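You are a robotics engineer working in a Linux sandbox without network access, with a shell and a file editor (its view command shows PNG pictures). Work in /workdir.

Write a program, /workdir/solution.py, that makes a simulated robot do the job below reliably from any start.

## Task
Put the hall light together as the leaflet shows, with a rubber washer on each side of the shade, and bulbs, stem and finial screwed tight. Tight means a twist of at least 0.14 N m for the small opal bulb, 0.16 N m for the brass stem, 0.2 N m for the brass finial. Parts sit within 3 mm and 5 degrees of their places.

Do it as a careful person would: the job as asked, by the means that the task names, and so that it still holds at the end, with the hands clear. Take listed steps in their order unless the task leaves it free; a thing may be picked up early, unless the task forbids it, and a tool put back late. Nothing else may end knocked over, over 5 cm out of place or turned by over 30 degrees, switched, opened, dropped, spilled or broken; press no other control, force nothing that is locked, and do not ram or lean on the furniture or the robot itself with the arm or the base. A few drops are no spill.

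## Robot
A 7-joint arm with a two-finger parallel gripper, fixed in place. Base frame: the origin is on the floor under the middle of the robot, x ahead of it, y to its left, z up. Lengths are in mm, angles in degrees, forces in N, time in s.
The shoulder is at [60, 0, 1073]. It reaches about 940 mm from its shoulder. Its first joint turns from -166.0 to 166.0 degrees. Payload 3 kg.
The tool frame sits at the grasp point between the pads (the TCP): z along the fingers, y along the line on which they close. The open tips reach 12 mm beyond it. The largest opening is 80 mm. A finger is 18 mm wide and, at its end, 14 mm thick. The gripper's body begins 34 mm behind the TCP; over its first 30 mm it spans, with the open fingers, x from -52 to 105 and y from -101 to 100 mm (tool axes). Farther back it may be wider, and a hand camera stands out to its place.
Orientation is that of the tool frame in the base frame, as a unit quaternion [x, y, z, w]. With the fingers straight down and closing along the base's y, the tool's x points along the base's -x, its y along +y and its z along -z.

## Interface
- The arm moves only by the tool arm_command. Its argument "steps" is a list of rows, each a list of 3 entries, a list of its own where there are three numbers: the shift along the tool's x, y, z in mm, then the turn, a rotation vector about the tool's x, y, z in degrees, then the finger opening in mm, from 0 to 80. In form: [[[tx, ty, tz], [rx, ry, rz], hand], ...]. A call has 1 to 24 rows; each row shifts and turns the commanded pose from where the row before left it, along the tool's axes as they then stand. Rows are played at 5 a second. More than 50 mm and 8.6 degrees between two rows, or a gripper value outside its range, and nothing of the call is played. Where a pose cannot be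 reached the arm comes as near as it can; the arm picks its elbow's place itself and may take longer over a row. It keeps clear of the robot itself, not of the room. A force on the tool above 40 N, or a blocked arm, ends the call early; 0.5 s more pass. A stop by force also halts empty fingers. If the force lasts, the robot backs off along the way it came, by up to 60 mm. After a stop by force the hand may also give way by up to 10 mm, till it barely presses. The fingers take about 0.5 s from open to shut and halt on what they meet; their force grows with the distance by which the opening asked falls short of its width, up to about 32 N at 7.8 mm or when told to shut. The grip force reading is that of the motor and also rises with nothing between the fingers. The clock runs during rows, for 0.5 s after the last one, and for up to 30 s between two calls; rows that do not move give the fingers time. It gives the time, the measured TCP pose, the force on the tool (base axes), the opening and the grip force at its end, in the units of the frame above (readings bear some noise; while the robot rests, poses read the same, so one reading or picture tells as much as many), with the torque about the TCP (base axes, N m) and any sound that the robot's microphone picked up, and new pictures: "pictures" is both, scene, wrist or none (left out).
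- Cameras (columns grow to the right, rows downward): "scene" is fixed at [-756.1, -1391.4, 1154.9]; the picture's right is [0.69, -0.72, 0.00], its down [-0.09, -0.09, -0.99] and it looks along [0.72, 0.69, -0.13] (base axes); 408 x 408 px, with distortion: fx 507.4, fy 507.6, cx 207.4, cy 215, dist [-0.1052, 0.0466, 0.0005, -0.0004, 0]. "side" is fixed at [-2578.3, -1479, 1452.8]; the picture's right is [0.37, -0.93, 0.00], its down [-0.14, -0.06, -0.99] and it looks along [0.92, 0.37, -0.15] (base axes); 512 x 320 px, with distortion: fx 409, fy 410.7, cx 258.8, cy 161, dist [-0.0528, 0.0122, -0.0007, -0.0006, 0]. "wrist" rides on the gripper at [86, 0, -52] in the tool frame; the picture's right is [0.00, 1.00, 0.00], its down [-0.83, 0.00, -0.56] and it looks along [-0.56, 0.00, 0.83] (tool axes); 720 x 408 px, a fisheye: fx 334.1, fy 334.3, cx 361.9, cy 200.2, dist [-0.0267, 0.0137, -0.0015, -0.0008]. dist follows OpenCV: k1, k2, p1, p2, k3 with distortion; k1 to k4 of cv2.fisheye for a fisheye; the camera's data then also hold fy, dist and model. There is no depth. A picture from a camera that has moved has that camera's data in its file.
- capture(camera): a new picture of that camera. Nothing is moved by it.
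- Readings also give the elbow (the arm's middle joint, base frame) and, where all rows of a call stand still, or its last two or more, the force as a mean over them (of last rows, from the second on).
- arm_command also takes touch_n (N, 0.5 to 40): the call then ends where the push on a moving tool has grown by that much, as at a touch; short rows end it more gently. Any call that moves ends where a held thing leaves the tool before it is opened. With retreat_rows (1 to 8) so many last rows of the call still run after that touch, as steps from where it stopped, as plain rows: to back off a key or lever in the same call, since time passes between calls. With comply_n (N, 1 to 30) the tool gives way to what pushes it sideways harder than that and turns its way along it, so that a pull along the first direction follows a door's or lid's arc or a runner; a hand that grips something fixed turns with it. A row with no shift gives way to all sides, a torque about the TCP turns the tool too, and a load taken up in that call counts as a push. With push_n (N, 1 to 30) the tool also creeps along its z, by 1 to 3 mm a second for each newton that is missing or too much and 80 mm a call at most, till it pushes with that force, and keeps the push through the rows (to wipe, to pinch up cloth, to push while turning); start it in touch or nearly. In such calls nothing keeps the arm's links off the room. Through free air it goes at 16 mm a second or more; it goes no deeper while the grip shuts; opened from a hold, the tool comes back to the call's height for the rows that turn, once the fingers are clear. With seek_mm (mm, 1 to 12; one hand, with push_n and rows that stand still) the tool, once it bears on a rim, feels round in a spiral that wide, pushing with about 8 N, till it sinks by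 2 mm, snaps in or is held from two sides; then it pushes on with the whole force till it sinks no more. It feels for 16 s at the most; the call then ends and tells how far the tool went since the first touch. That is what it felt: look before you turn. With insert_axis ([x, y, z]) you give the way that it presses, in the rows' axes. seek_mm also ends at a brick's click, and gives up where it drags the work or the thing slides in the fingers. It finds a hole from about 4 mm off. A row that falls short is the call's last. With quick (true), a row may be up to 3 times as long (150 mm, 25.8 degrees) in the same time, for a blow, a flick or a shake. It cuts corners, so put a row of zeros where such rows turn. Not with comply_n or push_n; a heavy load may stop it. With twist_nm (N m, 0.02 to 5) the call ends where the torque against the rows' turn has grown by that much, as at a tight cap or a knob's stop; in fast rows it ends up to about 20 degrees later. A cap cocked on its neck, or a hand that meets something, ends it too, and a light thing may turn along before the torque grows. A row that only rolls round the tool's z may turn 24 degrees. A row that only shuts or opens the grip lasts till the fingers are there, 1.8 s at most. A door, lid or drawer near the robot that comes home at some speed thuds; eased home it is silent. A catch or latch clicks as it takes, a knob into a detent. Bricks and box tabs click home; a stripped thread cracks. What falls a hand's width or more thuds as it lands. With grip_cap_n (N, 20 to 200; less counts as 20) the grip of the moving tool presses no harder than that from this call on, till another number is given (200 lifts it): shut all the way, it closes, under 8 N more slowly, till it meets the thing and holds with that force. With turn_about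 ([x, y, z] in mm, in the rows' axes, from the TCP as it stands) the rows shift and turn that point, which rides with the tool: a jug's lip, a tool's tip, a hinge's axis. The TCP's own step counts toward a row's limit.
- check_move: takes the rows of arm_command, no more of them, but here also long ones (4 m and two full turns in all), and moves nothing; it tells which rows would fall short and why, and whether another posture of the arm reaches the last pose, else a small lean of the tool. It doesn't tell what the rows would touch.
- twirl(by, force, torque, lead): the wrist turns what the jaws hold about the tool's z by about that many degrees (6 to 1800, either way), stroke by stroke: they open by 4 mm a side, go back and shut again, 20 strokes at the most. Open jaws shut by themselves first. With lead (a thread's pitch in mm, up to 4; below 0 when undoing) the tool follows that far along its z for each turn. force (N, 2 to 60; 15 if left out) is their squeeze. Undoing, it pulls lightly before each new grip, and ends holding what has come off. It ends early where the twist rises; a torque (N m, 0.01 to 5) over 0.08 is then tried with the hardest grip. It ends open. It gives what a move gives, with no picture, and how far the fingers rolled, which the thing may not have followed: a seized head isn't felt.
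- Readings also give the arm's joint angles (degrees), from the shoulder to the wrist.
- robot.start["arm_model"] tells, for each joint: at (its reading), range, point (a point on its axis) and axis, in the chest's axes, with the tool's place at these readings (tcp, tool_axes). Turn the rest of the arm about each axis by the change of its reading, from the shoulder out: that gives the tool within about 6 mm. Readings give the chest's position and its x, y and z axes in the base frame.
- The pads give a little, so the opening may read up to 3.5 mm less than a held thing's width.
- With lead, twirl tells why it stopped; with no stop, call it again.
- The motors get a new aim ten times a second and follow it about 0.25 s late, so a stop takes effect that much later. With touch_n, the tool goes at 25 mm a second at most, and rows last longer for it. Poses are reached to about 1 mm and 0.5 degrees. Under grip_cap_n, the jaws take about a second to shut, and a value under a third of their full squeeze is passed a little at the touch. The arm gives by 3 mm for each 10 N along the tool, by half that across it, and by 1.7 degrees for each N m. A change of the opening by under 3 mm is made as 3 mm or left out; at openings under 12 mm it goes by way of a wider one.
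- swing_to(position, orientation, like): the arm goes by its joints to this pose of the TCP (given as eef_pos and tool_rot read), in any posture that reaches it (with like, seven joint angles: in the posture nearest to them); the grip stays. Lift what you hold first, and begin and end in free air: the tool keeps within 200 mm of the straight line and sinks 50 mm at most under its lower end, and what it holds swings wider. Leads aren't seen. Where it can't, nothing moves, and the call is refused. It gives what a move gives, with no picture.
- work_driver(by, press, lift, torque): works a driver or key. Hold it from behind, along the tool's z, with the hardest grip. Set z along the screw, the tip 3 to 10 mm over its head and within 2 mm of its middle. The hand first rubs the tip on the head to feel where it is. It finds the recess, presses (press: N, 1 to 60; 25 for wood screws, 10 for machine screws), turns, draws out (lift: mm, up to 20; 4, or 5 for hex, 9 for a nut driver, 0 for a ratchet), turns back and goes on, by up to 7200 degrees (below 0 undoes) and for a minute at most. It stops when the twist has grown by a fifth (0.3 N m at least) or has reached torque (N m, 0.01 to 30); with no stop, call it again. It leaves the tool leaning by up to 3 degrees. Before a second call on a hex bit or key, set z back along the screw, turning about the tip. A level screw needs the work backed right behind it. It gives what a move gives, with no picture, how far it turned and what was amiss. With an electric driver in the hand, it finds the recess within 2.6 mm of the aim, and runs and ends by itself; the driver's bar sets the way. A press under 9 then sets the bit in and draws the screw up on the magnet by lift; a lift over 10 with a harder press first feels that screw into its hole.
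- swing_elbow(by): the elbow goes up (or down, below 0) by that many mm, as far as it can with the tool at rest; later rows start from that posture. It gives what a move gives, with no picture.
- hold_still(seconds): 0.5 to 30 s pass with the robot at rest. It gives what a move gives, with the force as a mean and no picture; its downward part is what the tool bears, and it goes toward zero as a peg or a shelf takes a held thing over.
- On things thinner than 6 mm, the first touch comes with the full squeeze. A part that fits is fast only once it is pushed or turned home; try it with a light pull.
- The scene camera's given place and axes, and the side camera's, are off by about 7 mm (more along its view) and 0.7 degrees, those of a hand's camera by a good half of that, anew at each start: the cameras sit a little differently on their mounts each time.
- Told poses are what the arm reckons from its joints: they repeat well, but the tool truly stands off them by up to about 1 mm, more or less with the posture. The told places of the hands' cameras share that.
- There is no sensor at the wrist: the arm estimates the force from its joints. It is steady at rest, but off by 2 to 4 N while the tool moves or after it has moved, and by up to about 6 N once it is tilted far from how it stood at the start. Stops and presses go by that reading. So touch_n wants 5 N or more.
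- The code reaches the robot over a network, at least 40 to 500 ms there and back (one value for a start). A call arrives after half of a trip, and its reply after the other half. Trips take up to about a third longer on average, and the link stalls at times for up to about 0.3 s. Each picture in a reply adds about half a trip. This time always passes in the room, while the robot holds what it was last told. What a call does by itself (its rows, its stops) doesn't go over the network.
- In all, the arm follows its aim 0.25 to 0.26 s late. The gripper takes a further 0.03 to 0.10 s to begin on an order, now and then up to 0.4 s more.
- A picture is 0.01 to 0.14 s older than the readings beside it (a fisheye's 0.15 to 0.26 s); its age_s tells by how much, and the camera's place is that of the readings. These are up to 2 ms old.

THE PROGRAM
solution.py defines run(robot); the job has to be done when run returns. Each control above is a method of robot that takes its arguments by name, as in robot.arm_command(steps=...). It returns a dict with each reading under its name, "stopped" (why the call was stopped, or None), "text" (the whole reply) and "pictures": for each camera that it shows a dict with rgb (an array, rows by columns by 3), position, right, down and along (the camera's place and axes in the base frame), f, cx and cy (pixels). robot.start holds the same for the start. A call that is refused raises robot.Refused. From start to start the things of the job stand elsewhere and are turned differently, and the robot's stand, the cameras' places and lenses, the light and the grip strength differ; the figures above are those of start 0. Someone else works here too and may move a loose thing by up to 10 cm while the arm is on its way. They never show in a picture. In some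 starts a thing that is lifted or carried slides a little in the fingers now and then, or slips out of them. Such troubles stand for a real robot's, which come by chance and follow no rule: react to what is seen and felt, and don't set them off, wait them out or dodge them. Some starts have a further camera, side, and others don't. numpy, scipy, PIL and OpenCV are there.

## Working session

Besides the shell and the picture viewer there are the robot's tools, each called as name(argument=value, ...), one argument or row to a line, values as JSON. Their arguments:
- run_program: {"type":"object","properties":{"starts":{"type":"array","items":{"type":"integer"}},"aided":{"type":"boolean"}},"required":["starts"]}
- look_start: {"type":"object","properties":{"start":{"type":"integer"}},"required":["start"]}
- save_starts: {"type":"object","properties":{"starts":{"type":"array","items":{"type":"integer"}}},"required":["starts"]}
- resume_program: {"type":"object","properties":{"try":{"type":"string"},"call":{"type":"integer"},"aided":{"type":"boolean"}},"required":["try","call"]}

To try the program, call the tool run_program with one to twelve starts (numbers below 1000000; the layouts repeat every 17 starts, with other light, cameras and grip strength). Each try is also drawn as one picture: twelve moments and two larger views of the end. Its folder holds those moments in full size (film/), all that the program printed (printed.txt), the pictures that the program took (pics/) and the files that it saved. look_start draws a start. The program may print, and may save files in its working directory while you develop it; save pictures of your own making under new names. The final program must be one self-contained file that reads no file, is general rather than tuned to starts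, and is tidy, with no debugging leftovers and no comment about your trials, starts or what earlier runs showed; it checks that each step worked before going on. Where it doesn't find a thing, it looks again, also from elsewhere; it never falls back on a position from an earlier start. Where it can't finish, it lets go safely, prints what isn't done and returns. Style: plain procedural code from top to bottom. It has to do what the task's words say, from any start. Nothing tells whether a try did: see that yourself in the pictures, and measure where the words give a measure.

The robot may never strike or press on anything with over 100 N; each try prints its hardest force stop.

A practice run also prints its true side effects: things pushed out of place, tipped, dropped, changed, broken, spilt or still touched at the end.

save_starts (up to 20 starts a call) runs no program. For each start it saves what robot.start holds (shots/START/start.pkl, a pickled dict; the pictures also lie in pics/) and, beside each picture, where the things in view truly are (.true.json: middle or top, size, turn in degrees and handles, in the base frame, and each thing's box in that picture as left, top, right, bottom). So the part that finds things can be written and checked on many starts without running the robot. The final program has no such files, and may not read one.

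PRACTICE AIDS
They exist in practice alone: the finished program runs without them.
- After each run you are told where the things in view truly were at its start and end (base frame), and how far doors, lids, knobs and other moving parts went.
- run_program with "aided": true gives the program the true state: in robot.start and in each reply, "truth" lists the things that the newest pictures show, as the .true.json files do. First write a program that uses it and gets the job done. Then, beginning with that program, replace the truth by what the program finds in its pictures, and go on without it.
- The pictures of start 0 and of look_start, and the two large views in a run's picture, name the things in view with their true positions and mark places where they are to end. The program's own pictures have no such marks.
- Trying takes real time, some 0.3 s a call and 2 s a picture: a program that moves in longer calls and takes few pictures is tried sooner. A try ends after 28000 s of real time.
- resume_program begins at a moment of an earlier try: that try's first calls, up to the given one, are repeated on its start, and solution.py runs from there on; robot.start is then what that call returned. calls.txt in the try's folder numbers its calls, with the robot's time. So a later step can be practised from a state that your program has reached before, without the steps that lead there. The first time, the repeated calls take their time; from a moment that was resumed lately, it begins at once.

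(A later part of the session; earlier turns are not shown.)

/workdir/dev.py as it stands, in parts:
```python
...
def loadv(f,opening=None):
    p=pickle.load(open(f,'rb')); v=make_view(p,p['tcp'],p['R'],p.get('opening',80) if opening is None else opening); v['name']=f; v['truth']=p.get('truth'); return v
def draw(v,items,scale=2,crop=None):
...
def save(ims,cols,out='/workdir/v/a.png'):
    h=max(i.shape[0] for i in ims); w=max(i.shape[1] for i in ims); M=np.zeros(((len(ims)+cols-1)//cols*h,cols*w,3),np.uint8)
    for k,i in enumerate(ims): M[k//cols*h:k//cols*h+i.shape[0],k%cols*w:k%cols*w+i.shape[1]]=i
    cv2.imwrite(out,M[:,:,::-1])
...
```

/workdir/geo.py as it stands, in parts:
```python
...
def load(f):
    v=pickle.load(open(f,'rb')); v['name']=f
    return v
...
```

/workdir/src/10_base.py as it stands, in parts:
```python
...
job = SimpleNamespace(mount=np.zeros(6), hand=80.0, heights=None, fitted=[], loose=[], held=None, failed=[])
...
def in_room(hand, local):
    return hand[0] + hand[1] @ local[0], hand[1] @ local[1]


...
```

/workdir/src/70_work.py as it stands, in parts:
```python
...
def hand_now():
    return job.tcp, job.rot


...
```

run_program(
  starts=[4],
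  aided=true,
)

```text
start 4: the program ran to its end; ended at 1725 s after 688 calls; force stops 0; side effects: none; picture: runs/022_start4/film.png
truly, at the start (base frame, mm): rubber shade washer middle [510.0, 410.0, 762.0], turned -90.0 degrees; stepped glass shade middle [518.0, -67.0, 811.0], turned -56.0 degrees; rubber shade washer middle [510.0, 480.0, 762.0], turned -90.0 degrees; brass trim disc middle [610.0, 495.0, 765.0], turned -90.0 degrees; small opal bulb middle [370.0, 340.0, 772.0], turned 113.0 degrees; small opal bulb middle [478.0, 578.0, 772.0], turned 87.0 degrees; brass stem middle [441.0, 384.0, 764.0], turned 165.0 degrees; brass finial middle [564.0, 551.0, 768.0], turned -109.0 degrees; hall light pan middle [540.0, 220.0, 769.0], turned -90.0 degrees; hall light board middle [510.0, 220.0, 763.0], turned -90.0 degrees
truly, at the end (base frame, mm): rubber shade washer middle [539.0, 219.0, 872.0], turned 27.0 degrees; stepped glass shade middle [540.0, 220.0, 819.0], turned -59.0 degrees; rubber shade washer middle [540.0, 219.0, 880.0], turned 32.0 degrees; brass trim disc middle [539.0, 220.0, 887.0], turned -114.0 degrees; small opal bulb middle [539.0, 175.0, 804.0], turned -46.0 degrees; small opal bulb middle [540.0, 265.0, 804.0], turned 51.0 degrees; brass stem middle [539.0, 220.0, 833.0], turned -64.0 degrees; brass finial middle [539.0, 220.0, 909.0], turned -120.0 degrees
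#188 stem: the stem does not go into its place
#367 finial: the finial does not sit in its place
#403 finial: the finial is nowhere to be seen
#463 finial: the finial is nowhere to be seen
#520 finial: the finial is nowhere to be seen
#533 finial: the arm was stopped on its way
#592 finial: the finial is nowhere to be seen
#649 finial: the finial is nowhere to be seen
#684 finial: the arm was stopped on its way
#684 Stopped: the finial could not be fitted. Not done: finial.
```

```bash
cd /workdir && cat > lg.sh <<'E'
# usage: lg.sh rundir from to : condensed log
awk -v a=$2 -v b=$3 '/^#[0-9]+ /{n=substr($1,2)+0} n>=a && n<=b' runs/$1/log.txt | sed -e "s/: the force on the tool changed by as much as was asked.*/ TOUCH/" -e 's/arm_c //' | cut -c1-${4:-200}
E
sh lg.sh 022_start4 28 372 | grep -v -E '^#[0-9]+ picture $' | grep -E -v '^#[0-9]+ [0-9]+s [0-9]+ h 80' | awk 'NR<=75'
```

```text
    find_parts bulb [477.3 577.8 773.2] t78 ERR [-0.7 -0.2  1.2] t1
    plan_grasp [465.7 566.5 777.4] tilt 27 grip (56, 58) fits True
#31 68s 24 h 58.0 [464.7, 566.0, 823.5] tilt 26 F [0.0, 1.4, -0.8] op 58.0 J [70, 41, -16, 109, -16, 9, 25] 
#32 69s 2 h 58.0 [464.9, 565.9, 823.5] tilt 26 F [0.0, 1.4, -0.8] op 58.0 J [70, 41, -16, 109, -16, 9, 25] 
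#34 73s 17 8 h 58.0 [466.1, 566.6, 776.6] tilt 26 F [0.3, 1.8, 0.4] op 58.0 J [70, 47, -17, 106, -15, 5, 26] 
    lower False 
#35 74s 2 h 0.0 [466.1, 566.6, 776.5] tilt 26 F [0.4, 1.6, 0.4] op 45.9 J [70, 47, -17, 106, -15, 5, 26] 
    fit_held mid [0.8 0.4 0. ] ax [ 46.4   1.7 -33.5] q 0.75
    pick local mid [0.2 0.  0.1] ax [ 46.2   0.7 -33.9] bulb [477.3 577.6 773.2] t79 ERR [-0.7 -0.4  1.2] t2
#37 79s 16 h 0.0 [541.6, 264.8, 860.3] tilt 54 F [-2.2, 1.1, -0.6] op 45.9 J [39, 50, -8, 76, -8, 106, -17] 
#38 picture bulb [541, 265, 843] y52 t2
    fit_held mid [ 0.5  0.1 -0.3] ax [ 46.6   1.1 -33.4] q 0.78
    fit_held mid [ 0.5  0.1 -0.3] ax [ 46.6   1.2 -33.3] q 0.81
    follow_held local mid [0.2 0.  0.1] ax [ 46.2   0.7 -33.9] bulb [541.4 264.7 844.3] t0 ERR [ 0.4 -0.3  1.3] t-2
    fit_pan [540.3 220.4 751.8] yaw 359.9 q 0.92
#39 80s 1 8 h 0.0 [541.7, 265.0, 861.6] tilt 54 F [-2.1, -0.1, -1.5] op 45.9 J [39, 50, -8, 76, -8, 106, -17] 
#40 82s 7 6 h 0.0 [540.5, 265.6, 843.8] tilt 54 F [-0.4, 1.7, 1.7] op 45.9 J [39, 52, -7, 76, -8, 104, -16] 
    lower False foot [ 0.  45.1 36.1]
#41 84s 7 6 h 0.0 [540.9, 265.9, 832.4] tilt 54 F [-1.6, 0.6, 1.4] op 45.9 J [39, 53, -7, 76, -8, 104, -16] ['stopped in row 7 TOUCH
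    lower True foot [ 0.4 45.4 24.7]
#42 85s 2 h 58.0 [540.9, 265.9, 832.4] tilt 54 F [-1.9, 0.5, 1.1] op 57.9 J [39, 53, -7, 76, -8, 104, -16] 
#43 86s 3 h 58.0 [539.9, 265.9, 877.4] tilt 54 F [-2.1, 1.0, -1.9] op 57.9 J [39, 49, -7, 76, -9, 107, -16] 
#44 90s 16 h 64.0 [539.5, 266.0, 882.0] tilt 0 F [-1.7, 0.9, -0.9] op 63.9 J [22, 17, 7, 128, -4, 36, -87] 
#45 picture bulb [540, 266, 815] y52 t0; pan [540, 221, 769] y-90 t0
    seen_at 25.3 q 0.85 ev 0.73 bulb [540.  266.6 816.9] t3 ERR [0.  0.6 1.9] t3
#46 95s 18 8 h 64.0 [540.4, 265.2, 832.5] tilt 0 F [-1.4, 0.4, -0.1] op 63.9 J [22, 23, 6, 127, -6, 30, -86] 
    lower False 
#47 159s twirl 1080.0 15 0.28 3.6 h  [540.6, 264.9, 821.5] tilt 0 F [0.0, 0.0, -0.5] op 69.3 J [48, 26, -18, 126, 16, 30, 80] ['fingers rolled: 1080.0', 'strokes: 7']
#48 171s twirl 295.0 15 0.28 3.6 h  [540.7, 264.8, 821.7] tilt 0 F [-0.2, 0.5, 0.1] op 69.7 J [49, 26, -19, 127, 17, 30, 85] ['fingers rolled: 2.0', 'strokes: 2', 'stopped: the twist at the wrist rose
#49 172s 4 h 70.0 [540.3, 264.7, 881.5] tilt 0 F [-0.1, 0.4, -3.4] op 69.7 J [52, 18, -22, 127, 12, 37, 89] 
#50 174s swing h  [540.6, 264.8, 881.6] tilt 0 F [-0.6, -0.5, -1.1] op 69.7 J [29, 17, 0, 128, 0, 36, 97] 
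#52 picture bulb [540, 265, 804] y52 t0
    seen_at 13.8 q 0.70 ev 0.54 bulb [540.7 265.6 805.4] t1 ERR [0.7 0.6 1.4] t1
    fit_pan [540.5 221.2 751.7] yaw 359.5 q 0.97
>>> left bulb: done
=== step right bulb at call 55 real 190
    find_parts bulb [369.7 339.8 772.9] t79 ERR [-0.3 -0.2  0.9] t2
    plan_grasp [364.5 324.6 777. ] tilt 19 grip (56, 58) fits True
#60 202s 8 h 58.0 [364.5, 324.7, 822.3] tilt 19 F [-0.1, 1.3, 0.0] op 57.8 J [-6, 19, 50, 152, 22, 5, -47] 
#62 206s 17 8 h 58.0 [364.1, 324.7, 776.5] tilt 19 F [-0.9, 1.1, 1.4] op 57.8 J [2, 28, 40, 150, 19, -2, -48] 
    lower False 
#63 208s 2 h 0.0 [364.0, 324.7, 776.7] tilt 19 F [-1.0, 1.1, 1.5] op 45.9 J [2, 28, 40, 150, 19, -2, -48] 
#64 picture bulb [369, 341, 772] y113 t77
    fit_held mid [-0.7  0.1  1.1] ax [ 50.5  -0.  -27.1] q 0.86
    pick local mid [-0.3  0.   0.4] ax [ 50.5  -0.7 -27. ] bulb [369.4 339.9 773.1] t78 ERR [ 0.4 -1.1  1.1] t1
#65 214s 24 h 0.0 [539.5, 176.1, 900.5] tilt 62 F [-2.4, 4.9, -1.0] op 45.9 J [-36, 29, 40, 124, 45, 64, 43] 
#66 216s 4 h 0.0 [539.6, 176.4, 859.1] tilt 62 F [-0.1, 3.6, -0.1] op 45.9 J [-35, 35, 40, 123, 43, 60, 41] 
#67 picture bulb [539, 177, 842] y-47 t1
    fit_held mid [-0.3 -0.3  1.1] ax [ 50.5   0.1 -27. ] q 0.75
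    fit_held mid [-0.3 -0.3  1.1] ax [ 50.5   0.3 -27. ] q 0.74
    follow_held local mid [-0.3  0.   0.4] ax [ 50.5  -0.7 -27. ] bulb [539.6 176.6 842.6] t0 ERR [ 0.6 -0.4  0.6] t-1
    fit_pan [540.1 220.7 751.7] yaw 359.5 q 0.80
#68 217s 1 8 h 0.0 [538.6, 175.5, 858.2] tilt 62 F [-0.5, 3.6, 0.1] op 45.9 J [-35, 36, 40, 123, 43, 60, 41] 
#69 218s 6 6 h 0.0 [540.4, 175.1, 845.5] tilt 62 F [-1.3, 3.5, 2.0] op 45.9 J [-34, 37, 39, 122, 42, 59, 40] 
    lower False foot [  0.3 -45.4  37.3]
#70 220s 7 6 h 0.0 [539.4, 174.7, 832.6] tilt 62 F [-0.4, 2.7, 1.7] op 45.9 J [-34, 39, 38, 122, 42, 58, 39] ['stopped in row 7 TOUCH
    lower True foot [ -0.7 -45.6  24.4]
#71 222s 2 h 58.0 [539.4, 174.8, 832.6] tilt 62 F [-1.0, 3.0, 1.1] op 57.9 J [-34, 39, 38, 122, 42, 58, 39] 
#72 223s 3 h 58.0 [539.4, 175.1, 877.7] tilt 62 F [-1.6, 2.0, -1.5] op 57.9 J [-35, 33, 40, 124, 44, 62, 42] 
#73 229s 24 h 64.0 [538.8, 175.5, 922.2] tilt 9 F [-1.2, 1.8, -0.8] op 63.9 J [-38, 12, 55, 135, -1, 39, -64] 
#74 231s 7 h 64.0 [538.9, 175.4, 882.2] tilt 0 F [0.5, 1.1, -0.3] op 63.9 J [-30, 18, 49, 134, -24, 36, -73] 
#75 picture bulb [539, 175, 815] y-47 t0
    seen_at 24.7 q 0.70 ev 0.50 bulb [538.8 176.  816.3] t2 ERR [-0.2  1.   1.3] t2
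#76 235s 18 8 h 64.0 [540.4, 175.6, 833.0] tilt 0 F [-0.2, 1.1, 0.1] op 63.9 J [-24, 25, 41, 133, -33, 32, -67] 
    lower False 
#77 302s twirl 1080.0 15 0.28 3.6 h  [539.1, 175.2, 822.0] tilt 0 F [-0.8, 1.0, -0.2] op 70.2 J [44, 22, -22, 134, 18, 27, 78] ['fingers rolled: 1080.0', 'strokes: 7']
#78 314s twirl 295.0 15 0.28 3.6 h  [539.2, 174.9, 822.0] tilt 0 F [-0.4, 1.1, -1.0] op 69.8 J [45, 22, -23, 134, 19, 27, 84] ['fingers rolled: 1.0', 'strokes: 2', 'stopped: the twist at the wrist ros
#79 315s 4 h 70.0 [539.2, 174.9, 882.7] tilt 0 F [0.6, -0.6, -2.5] op 69.8 J [48, 13, -27, 135, 11, 34, 89] 
#80 317s swing h  [539.2, 174.7, 882.6] tilt 0 F [-0.9, -0.2, -2.8] op 69.8 J [20, 12, 0, 135, 0, 33, 97] 
#82 picture bulb [539, 175, 804] y-46 t0
    seen_at 14.1 q 0.75 ev 0.65 bulb [539.6 176.4 805.7] t3 ERR [0.6 1.4 1.7] t3
    fit_pan [539.8 220.3 751.8] yaw 353.6 q 0.67
>>> right bulb: done
=== step stem at call 85 real 358
    find_parts stem [441.2 384.6 763.2] t84 ERR [ 0.2  0.6 -0.8] t0
```

```bash
cd /workdir && sh lg.sh 022_start4 85 192 170 | grep -v -E '^#[0-9]+ picture $' | grep -E -v '^#[0-9]+ [0-9]+s [0-9]+ h 80' | awk 'NR<=42'; sh lg.sh 022_start4 85 192 170 | grep -E 'lower True|follow' | tail -n +5| cut -c1-130 | head -40
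```

```text
    seen_at 14.1 q 0.75 ev 0.65 bulb [539.6 176.4 805.7] t3 ERR [0.6 1.4 1.7] t3
    fit_pan [539.8 220.3 751.8] yaw 353.6 q 0.67
>>> right bulb: done
=== step stem at call 85 real 358
    find_parts stem [441.2 384.6 763.2] t84 ERR [ 0.2  0.6 -0.8] t0
    plan_grasp [444.6 352.6 769. ] tilt 25 grip (102, 41) fits True
#90 344s 24 h 41.0 [444.7, 353.3, 812.7] tilt 25 F [-0.2, 1.5, -0.4] op 40.9 J [30, 23, 13, 134, 63, 17, 65] 
#91 345s 3 h 41.0 [444.7, 353.3, 813.2] tilt 25 F [-0.4, 2.1, -0.5] op 40.9 J [30, 23, 13, 134, 63, 17, 65] 
#93 349s 16 8 h 41.0 [444.5, 353.1, 769.2] tilt 25 F [-1.1, 1.9, -0.4] op 40.9 J [28, 30, 16, 131, 70, 13, 57] 
    lower False 
#94 350s 2 h 0.0 [444.4, 353.0, 769.2] tilt 25 F [-1.1, 1.2, -0.6] op 28.6 J [28, 30, 16, 131, 70, 13, 57] 
    fit_held mid [1.1 0.1 1. ] ax [-48.8  -0.1 -30.1] q 0.92
    pick local mid [-0.5  0.   2.8] ax [-49.   -0.  -29.6] stem [441.  384.4 763.3] t84 ERR [-0.   0.4 -0.7] t0
#96 357s 24 h 0.0 [505.8, 267.9, 959.8] tilt 45 F [-2.0, 2.7, -1.4] op 28.6 J [15, 12, 3, 124, 47, 68, -61] 
#97 360s 15 h 0.0 [541.5, 219.1, 892.8] tilt 59 F [-1.8, 2.6, -0.2] op 28.6 J [5, 30, 4, 110, 46, 82, -146] 
#98 picture stem [540, 221, 861] y-36 t0
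    fit_held mid [-2.5 -0.4  3.9] ax [-48.4  -0.1 -30.7] q 0.95
    fit_held mid [-2.6 -0.4  4. ] ax [-48.4  -0.1 -30.7] q 0.95
    follow_held local mid [-4.1 -0.5  5.7] ax [-48.7   0.  -30.2] stem [537.1 225.1 862.4] t1 ERR [-2.9  4.1  1.4] t1
    fit_pan [539.9 220.4 751.8] yaw 353.6 q 0.68
#99 362s 2 8 h 0.0 [543.9, 215.2, 891.5] tilt 59 F [-2.8, 4.0, -0.6] op 28.6 J [5, 30, 4, 110, 45, 82, -146] 
#100 364s 6 6 h 0.0 [544.6, 214.5, 877.5] tilt 59 F [-1.4, 3.1, 0.1] op 28.6 J [5, 32, 4, 109, 45, 81, -146] 
    lower False foot [ 0.2  0.2 24.3]
#101 365s 6 6 h 0.0 [544.7, 214.3, 876.3] tilt 58 F [-1.8, 4.2, 0.7] op 28.6 J [5, 32, 4, 109, 45, 81, -146] ['stopped in row 4 TOUCH
    lower True foot [ 0.1 -0.2 23.1]
#102 366s 4 h 0.0 [544.7, 214.6, 882.6] tilt 59 F [-1.8, 3.6, -1.5] op 28.6 J [4, 32, 4, 110, 45, 82, -146] 
#103 picture stem [543, 216, 851] y-36 t0
    fit_held mid [-3.3 -0.3  4.6] ax [-48.9  -0.1 -29.8] q 0.95
    fit_held mid [-3.3 -0.3  4.6] ax [-48.9  -0.1 -29.8] q 0.95
    follow_held local mid [-4.1 -0.5  5.7] ax [-48.7   0.  -30.2] stem [540.5 220.4 852.1] t0 ERR [-2.5  4.4  1.1] t0
#104 367s 1 8 h 0.0 [544.0, 215.3, 883.1] tilt 58 F [0.0, 2.2, -2.0] op 28.6 J [5, 31, 4, 110, 45, 81, -146] 
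#105 369s 3 6 h 0.0 [543.4, 213.9, 878.0] tilt 58 F [-2.0, 3.5, 0.0] op 28.6 J [5, 32, 4, 110, 45, 81, -147] 
    lower False foot [ 0.2 -0.7 24.7]
#106 370s 6 6 h 0.0 [542.6, 215.3, 876.3] tilt 58 F [-0.7, 2.2, 0.4] op 28.6 J [5, 32, 4, 110, 45, 80, -147] ['stopped in row 4 TOUCH
    lower True foot [-0.6  0.7 23. ]
#107 371s 4 h 0.0 [543.1, 214.7, 882.4] tilt 58 F [-1.0, 3.4, -2.6] op 28.6 J [4, 31, 4, 110, 45, 81, -147] 
#108 picture stem [542, 216, 851] y-36 t1
    fit_held mid [-3.8 -0.3  4.8] ax [-49.1  -0.3 -29.5] q 0.94
    fit_held mid [-3.9 -0.3  4.9] ax [-49.1  -0.3 -29.5] q 0.94
    follow_held local mid [-5.4 -0.4  6.6] ax [-49.4  -0.2 -29.1] stem [538.7 220.9 852.5] t2 ERR [-3.3  4.9  1.5] t1
#109 373s 2 8 h 0.0 [547.4, 213.7, 881.9] tilt 59 F [-2.1, 3.2, -2.6] op 28.6 J [4, 32, 4, 108, 45, 83, -146] 
#110 374s 3 6 h 0.0 [547.4, 213.6, 877.8] tilt 59 F [-2.7, 3.6, -0.8] op 28.6 J [4, 33, 5, 108, 45, 82, -146] 
    follow_held local mid [-5.4 -0.4  6.6] ax [-49.4  -0.2 -29.1] stem [538.7 220.9 852.5] t2 ERR [-3.3  4.9  1.5] t1
    lower True foot [ 1.1  0.4 23.7]
    follow_held local mid [-5.4 -0.4  6.6] ax [-49.4  -0.2 -29.1] stem [541.3 221.2 852.4] t0 ERR [-3.7  5.2  1.4] t-1
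    lower True foot [ 1.6  2.3 23.9]
    follow_held local mid [-5.4 -0.4  6.6] ax [-49.4  -0.2 -29.1] stem [540.9 222.6 852.3] t0 ERR [-3.1  4.6  1.3] t-1
    lower True foot [ 0.4  1.4 23.8]
    follow_held local mid [-5.4 -0.4  6.6] ax [-49.4  -0.2 -29.1] stem [539.6 222.7 852.6] t0 ERR [-3.4  4.7  1.6] t-1
    lower True foot [-1.6 -0.1 23.7]
    follow_held local mid [-5.4 -0.4  6.6] ax [-49.4  -0.2 -29.1] stem [538.2 220.3 852.8] t0 ERR [-3.8  5.3  1.8] t-1
    lower True foot [-0.8 -1.3 23.8]
    follow_held local mid [-5.4 -0.4  6.6] ax [-49.4  -0.2 -29.1] stem [539.4 219.3 852.7] t0 ERR [-3.6  4.3  1.7] t0
    lower True foot [ 0.7 -1.3 23.6]
    follow_held local mid [-5.4 -0.4  6.6] ax [-49.4  -0.2 -29.1] stem [540.3 218.8 852.5] t0 ERR [-3.7  4.8  1.5] t0
    lower True foot [ 3.3  0.  23.7]
    follow_held local mid [-5.4 -0.4  6.6] ax [-49.4  -0.2 -29.1] stem [543.5 220.3 852. ] t0 ERR [-3.5  4.3  1. ] t0
    lower True foot [ 3.3  1.3 23.7]
    follow_held local mid [-5.4 -0.4  6.6] ax [-49.4  -0.2 -29.1] stem [543.2 222.3 852.4] t0 ERR [-3.8  5.3  1.4] t0
    lower True foot [ 1.4  3.  23.4]
    follow_held local mid [-5.4 -0.4  6.6] ax [-49.4  -0.2 -29.1] stem [540.5 223.8 852.5] t0 ERR [-3.5  4.8  1.5] t0
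    lower True foot [-0.6  2.8 23.7]
    follow_held local mid [-5.4 -0.4  6.6] ax [-49.4  -0.2 -29.1] stem [539.3 223.6 852.4] t0 ERR [-3.7  5.6  1.4] t0
    lower True foot [-3.2  1.6 23.4]
    follow_held local mid [-5.4 -0.4  6.6] ax [-49.4  -0.2 -29.1] stem [536.8 222.2 851.9] t0 ERR [-4.2  5.2  0.9] t0
    lower True foot [-3.1 -0.3 23.2]
    follow_held local mid [-5.4 -0.4  6.6] ax [-49.4  -0.2 -29.1] stem [536.5 220.7 851.9] t0 ERR [-3.5  5.7  0.9] t0
    lower True foot [-2.4 -2.2 23.4]
    follow_held local mid [-5.4 -0.4  6.6] ax [-49.4  -0.2 -29.1] stem [537.  218.2 851.8] t0 ERR [-4.   5.2  1.8] t-1
    lower True foot [-0.9 -4.4 23.3]
    follow_held local mid [-5.4 -0.4  6.6] ax [-49.4  -0.2 -29.1] stem [538.7 216.7 852.3] t0 ERR [-3.3  4.7  1.3] t-1
    lower True foot [ 0.6 -3.9 23.4]
    follow_held local mid [-5.4 -0.4  6.6] ax [-49.4  -0.2 -29.1] stem [540.7 216.7 851.9] t0 ERR [-3.3  4.7  0.9] t0
    lower True foot [ 3.  -2.9 23.5]
    follow_held local mid [-5.4 -0.4  6.6] ax [-49.4  -0.2 -29.1] stem [542.4 217.9 852. ] t0 ERR [-3.6  4.9  1. ] t0
```

```bash
cd /workdir && cat >> dev.py <<'E'
def loads(f):
    """load a picture together with the job's state at that time"""
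    p=pickle.load(open(f,'rb')); vars(job).update(p['state']); job.tcp,job.rot,job.opening=p['tcp'],p['R'],p['opening']
    return loadv(f)
def tru(v,kind): return [(t['centre'],t['tilt']) for t in v['truth'] if t['name'].endswith(kind)]
E
cat > t13.py <<'E'
from dev import *
ims=[]
for n in (95,98):
    v=loads('runs/022_start4/p%03d.pkl'%n)
    if n==95: local=job.held.local
    ims.append(draw(v,[('stem',in_room(hand_now(),local))],1.4))
save(ims,1)
E
python3 t13.py; sh lg.sh 022_start4 188 372 170 | grep -v -E '^#[0-9]+ picture $' | grep -E -v '^#[0-9]+ [0-9]+s [0-9]+ (8 |6 )?h ' | grep -v fit_held | grep -v 'lower False $'
```

```text
#188 picture stem [546, 213, 851] y-36 t0
    follow_held local mid [-5.4 -0.4  6.6] ax [-49.4  -0.2 -29.1] stem [542.4 217.9 852. ] t0 ERR [-3.6  4.9  1. ] t0
>>> stem: the stem does not go into its place
    lower False foot [-150.1  334.8    0.9]
#195 picture stem [454, 532, 764] y-131 t84
    seen_at None q 0.07 ev 0.02 stem [540.1 223.1 839.3] t3 ERR [  86.1 -308.9   75.3] t-81
    fit_pan [539.8 220.9 751.8] yaw 350.6 q 0.73
    find_parts shade [518.3 -66.3 810. ] t1 ERR [ 0.3  0.7 -1. ] t1
    find_parts stem [454.8 533.2 763.7] t84 ERR [ 0.8  1.2 -0.3] t-0
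    find_parts disc [610.4 495.7 765. ] t1 ERR [0.4 0.7 0. ] t1
    find_parts finial [564.5 551.3 769.3] t2 ERR [0.5 0.3 1.3] t2
    find_parts washer [510.4 410.6 761.7] t1 ERR [ 0.4  0.6 -0.3] t1; washer [510.4 480.7 761.8] t1 ERR [ 0.4  0.7 -0.2] t1
    find_parts stem [454.5 532.9 763.1] t84 ERR [ 0.5  0.9 -0.9] t0
    plan_grasp [485.5 521.5 768.4] tilt 45 grip (102, 41) fits True
#217 picture stem [454, 533, 764] y-130 t84
    pick local mid [0.  0.  1.7] ax [-36.1  -0.  -44.5] stem [454.4 532.6 763.1] t84 ERR [ 0.4 -0.4 -0.9] t0
#220 picture stem [539, 221, 862] y-64 t0
    follow_held local mid [-1.5 -0.4  2.4] ax [-36.    0.2 -44.6] stem [539.3 223.2 862.6] t0 ERR [0.3 2.2 0.6] t0
    fit_pan [539.4 220.9 751.8] yaw 350.5 q 0.88
    lower False foot [-0.1  0.  25.9]
    lower True foot [ 0.4 -0.6 22. ]
#225 picture stem [539, 218, 850] y-65 t0
    follow_held local mid [-1.5 -0.4  2.4] ax [-36.    0.2 -44.6] stem [539.4 220.6 850.6] t0 ERR [0.4 2.6 0.6] t0
    lower False foot [ 0.3 -0.1 25.6]
    lower True foot [ 0.3  1.2 14.2]
#232 picture stem [539, 220, 837] y-65 t0; pan [539, 220, 769] y-91 t0
    seen_at 13.5 q 0.47 ev 0.71 stem [538.7 222.1 836.3] t1 ERR [-0.3  2.1 -0.7] t1
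#234 610s twirl 1080.0 15 0.3 1.0 h  [539.3, 219.8, 873.2] tilt 0 F [0.7, -0.3, -1.6] op 45.3 J [26, 15, -2, 132, 1, 33, 90] ['fingers rolled: 1080.0', 'strokes: 7']
#235 646s twirl 720.0 15 0.3 1.0 h  [539.9, 219.7, 872.6] tilt 0 F [-0.8, 0.6, -0.6] op 45.6 J [24, 15, 1, 132, 0, 33, 71] ['fingers rolled: 330.0', 'strokes: 4', 'stoppe
#238 picture stem [539, 220, 833] y-62 t0
    seen_at 10.3 q 0.43 ev 0.70 stem [537.  220.2 833. ] t2 ERR [-2.   0.2 -0. ] t2
    fit_pan [539.6 220.4 751.8] yaw 345.6 q 0.56
>>> stem: done
=== step lower washer at call 241 real 705
    find_parts washer [510.3 410.4 761.9] t3 ERR [ 0.3  0.4 -0.1] t3
    plan_grasp [510.3 410.7 768.9] tilt 2 grip (2, 43) fits True
#250 picture washer [510, 410, 762] y-90 t1
    pick local mid [0.2 0.  7. ] ax [ -2.1  -0.  -57.3] washer [510.6 410.1 761.7] t3 ERR [ 0.6  0.1 -0.3] t2
#252 picture washer [539, 220, 925] y30 t4
    follow_held local mid [-1.2 -1.   7.8] ax [ -2.5  -0.2 -57.2] washer [539.1 222.  923.6] t1 ERR [ 0.1  2.  -1.4] t-3
    fit_pan [539.3 220.9 751.8] yaw 345.6 q 0.64
    lower False foot [  0.   -0.1 154.4]
    lower True foot [ -0.3   0.3 117.7]
#259 picture washer [539, 219, 872] y30 t0
    seen_at 117.6 q 0.93 ev 0.67 washer [539.7 219.7 871.3] t3 ERR [ 0.7  0.7 -0.7] t3
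    fit_pan [539.8 220.4 751.8] yaw 343.1 q 0.53
>>> lower washer: done
=== step shade at call 261 real 748
    find_parts shade [517.9 -66.9 810.8] t1 ERR [-0.1  0.1 -0.2] t1
    plan_grasp [517.5 -67.5 870.8] tilt 1 grip (112, 66) fits True
    pick local mid [-1.4  0.  64.9] ax [  1.   -0.  -57.3] shade [517.8 -66.8 810.6] t1 ERR [-0.2  0.2 -0.4] t1
#272 picture shade [540, 221, 977] y-56 t1
    follow_held local mid [-1.4  0.  64.9] ax [  1.   -0.  -57.3] shade [540.4 221.5 976.9] t0 ERR [ 0.4  0.5 -0.1] t-1
    fit_pan [539.8 220.4 751.8] yaw 343.1 q 1.00
    lower False foot [ 2.3  0.1 40.5]
    lower True foot [-0.2  0.3  7.7]
#280 picture shade [540, 220, 819] y-56 t0
    seen_at 7.3 q 0.69 ev 0.84 shade [540.7 220.6 818.1] t1 ERR [ 0.7  0.6 -0.9] t1
    fit_pan [539.6 220.3 751.8] yaw 340.7 q 0.94
>>> shade: done
=== step upper washer at call 282 real 801
    find_parts washer [510.3 480.7 761.6] t2 ERR [ 0.3  0.7 -0.4] t2
    plan_grasp [510.3 480.9 768.6] tilt 2 grip (2, 43) fits True
    pick local mid [0.3 0.  6.8] ax [ -2.8  -0.  -57.2] washer [510.6 479.8 761.6] t3 ERR [ 0.6 -0.2 -0.4] t3
#294 picture washer [539, 220, 924] y30 t3
    follow_held local mid [-1.9 -0.8  8. ] ax [ -2.3  -0.6 -57.2] washer [538.2 222.4 922.4] t1 ERR [-0.8  2.4 -1.6] t-2
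    fit_pan [539.7 220.3 751.8] yaw 340.7 q 0.86
    lower False foot [  0.6   0.2 155.1]
    lower True foot [  0.3  -0.3 150.1]
#299 picture washer [540, 217, 913] y30 t4
    follow_held local mid [-1.9 -0.8  8. ] ax [ -2.3  -0.6 -57.2] washer [539.7 219.7 911.5] t0 ERR [-0.3  2.7 -1.5] t-4
    lower False foot [ -0.3  -0.1 154.7]
    lower True foot [  0.2   0.7 148.4]
#304 picture washer [540, 218, 913] y31 t8
    follow_held local mid [-1.3 -1.   7.7] ax [  3.    0.3 -57.2] washer [539.8 219.6 911.9] t5 ERR [-0.2  1.6 -1.1] t-3
    lower False foot [  1.2   0.6 154.4]
    lower True foot [  2.3   0.1 149.9]
#309 picture washer [542, 218, 914] y30 t4
    follow_held local mid [-1.3 -1.   7.7] ax [  3.    0.3 -57.2] washer [542.2 220.1 912. ] t0 ERR [ 0.2  2.1 -2. ] t-4
    lower False foot [  1.2   2.1 154.4]
    lower True foot [  0.6   1.8 129.1]
#316 picture washer [540, 220, 880] y30 t0
    seen_at 126.0 q 0.98 ev 0.70 washer [540.2 220.6 879.8] t2 ERR [ 0.2  0.6 -0.2] t2
    fit_pan [539.8 220.3 751.8] yaw 337.5 q 0.89
>>> upper washer: done
=== step trim disc at call 318 real 881
    find_parts disc [610.2 495.1 765.8] t0 ERR [0.2 0.1 0.8] t0
    plan_grasp [611.6 495.6 769.6] tilt 15 grip (3.5, 55) fits True
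#327 picture disc [609, 496, 766] y-91 t0
    pick local mid [-0.3  0.   5.5] ax [ 14.5  -0.  -55.4] disc [610.  495.4 765.8] t0 ERR [ 1.  -0.6 -0.2] t0
#329 picture disc [540, 220, 926] y-111 t0
    follow_held local mid [-1.3  0.2  6.3] ax [ 17.6  -0.6 -54.5] disc [540.7 220.2 925.9] t3 ERR [ 0.7  0.2 -0.1] t3
    fit_pan [539.6 220.5 751.8] yaw 337.5 q 0.98
    lower False foot [ -0.3   0.3 154.4]
    lower True foot [  0.5   0.2 131. ]
#336 picture disc [539, 220, 887] y-112 t0
    seen_at 129.7 q 0.80 ev 0.93 disc [538.9 220.6 886.9] t1 ERR [-0.1  0.6 -0.1] t1
    fit_pan [538.8 220.4 751.7] yaw 341.0 q 0.72
>>> trim disc: done
=== step finial at call 338 real 927
    find_parts finial [564.1 551.5 767.7] t1 ERR [ 0.1  0.5 -0.3] t1
    plan_grasp [564.  551.5 765.2] tilt 1 grip (6, 38) fits True
#347 picture finial [564, 552, 768] y-111 t1
    pick local mid [0.2 0.  8.3] ax [ -0.3   0.  -57.3] finial [564.1 552.1 767.7] t1 ERR [ 0.1  0.1 -0.3] t-0
#349 picture finial [538, 221, 938] y-111 t1
    follow_held local mid [0.2 0.  8.3] ax [ -0.3   0.  -57.3] finial [538.  220.1 937.7] t0 ERR [-0.  -0.9 -0.3] t-1
    fit_pan [538.8 220.6 751.7] yaw 341.0 q 0.72
    lower False foot [  0.5   0.2 155.1]
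    lower True foot [  0.1  -0.7 146.2]
#356 picture disc [538, 220, 887] y-112 t0; finial [539, 220, 915] y-112 t0
    seen_at 145.6 q 0.42 ev 0.67 finial [538.7 220.9 913.3] t2 ERR [-0.3  0.9 -1.7] t2
#358 943s twirl 1080.0 15 0.35 1.0 h  [539.3, 218.9, 909.5] tilt 1 F [-0.3, 0.7, -0.4] op 41.6 J [57, 13, -32, 131, 11, 39, 82] ['fingers rolled: 1080.0', 'strokes: 7']
#359 1004s twirl 1080.0 15 0.35 1.0 h  [539.3, 219.7, 907.0] tilt 1 F [-2.1, 1.7, -0.9] op 41.6 J [84, 22, -60, 130, 30, 43, 119] ['fingers rolled: 950.0', 'strokes: 6']
#360 1030s twirl 240.0 15 0.35 1.0 h  [538.9, 218.9, 906.7] tilt 1 F [-1.2, 1.8, -1.4] op 41.2 J [47, 12, -22, 132, 9, 38, 13] ['fingers rolled: 240.0', 'strokes: 3']
#361 1042s twirl 240.0 15 0.35 1.0 h  [538.6, 219.7, 906.8] tilt 1 F [-0.6, 0.4, -1.1] op 39.7 J [48, 12, -23, 132, 8, 38, 26] ['fingers rolled: 11.0', 'strokes: 2', 'sto
#363 1045s swing h  [538.7, 220.0, 966.8] tilt 1 F [-1.6, 0.8, -1.9] op 39.7 J [25, 4, 0, 130, 1, 46, 31] 
#365 picture washer [540, 219, 880] y32 t0; finial [539, 220, 909] y-120 t0
    seen_at None q 0.37 ev 0.61 finial [539.4 220.3 907.8] t1 ERR [ 0.4  0.3 -1.2] t1
    fit_pan [538.7 220.6 751.7] yaw 338.3 q 0.57
>>> finial: the finial does not sit in its place
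```

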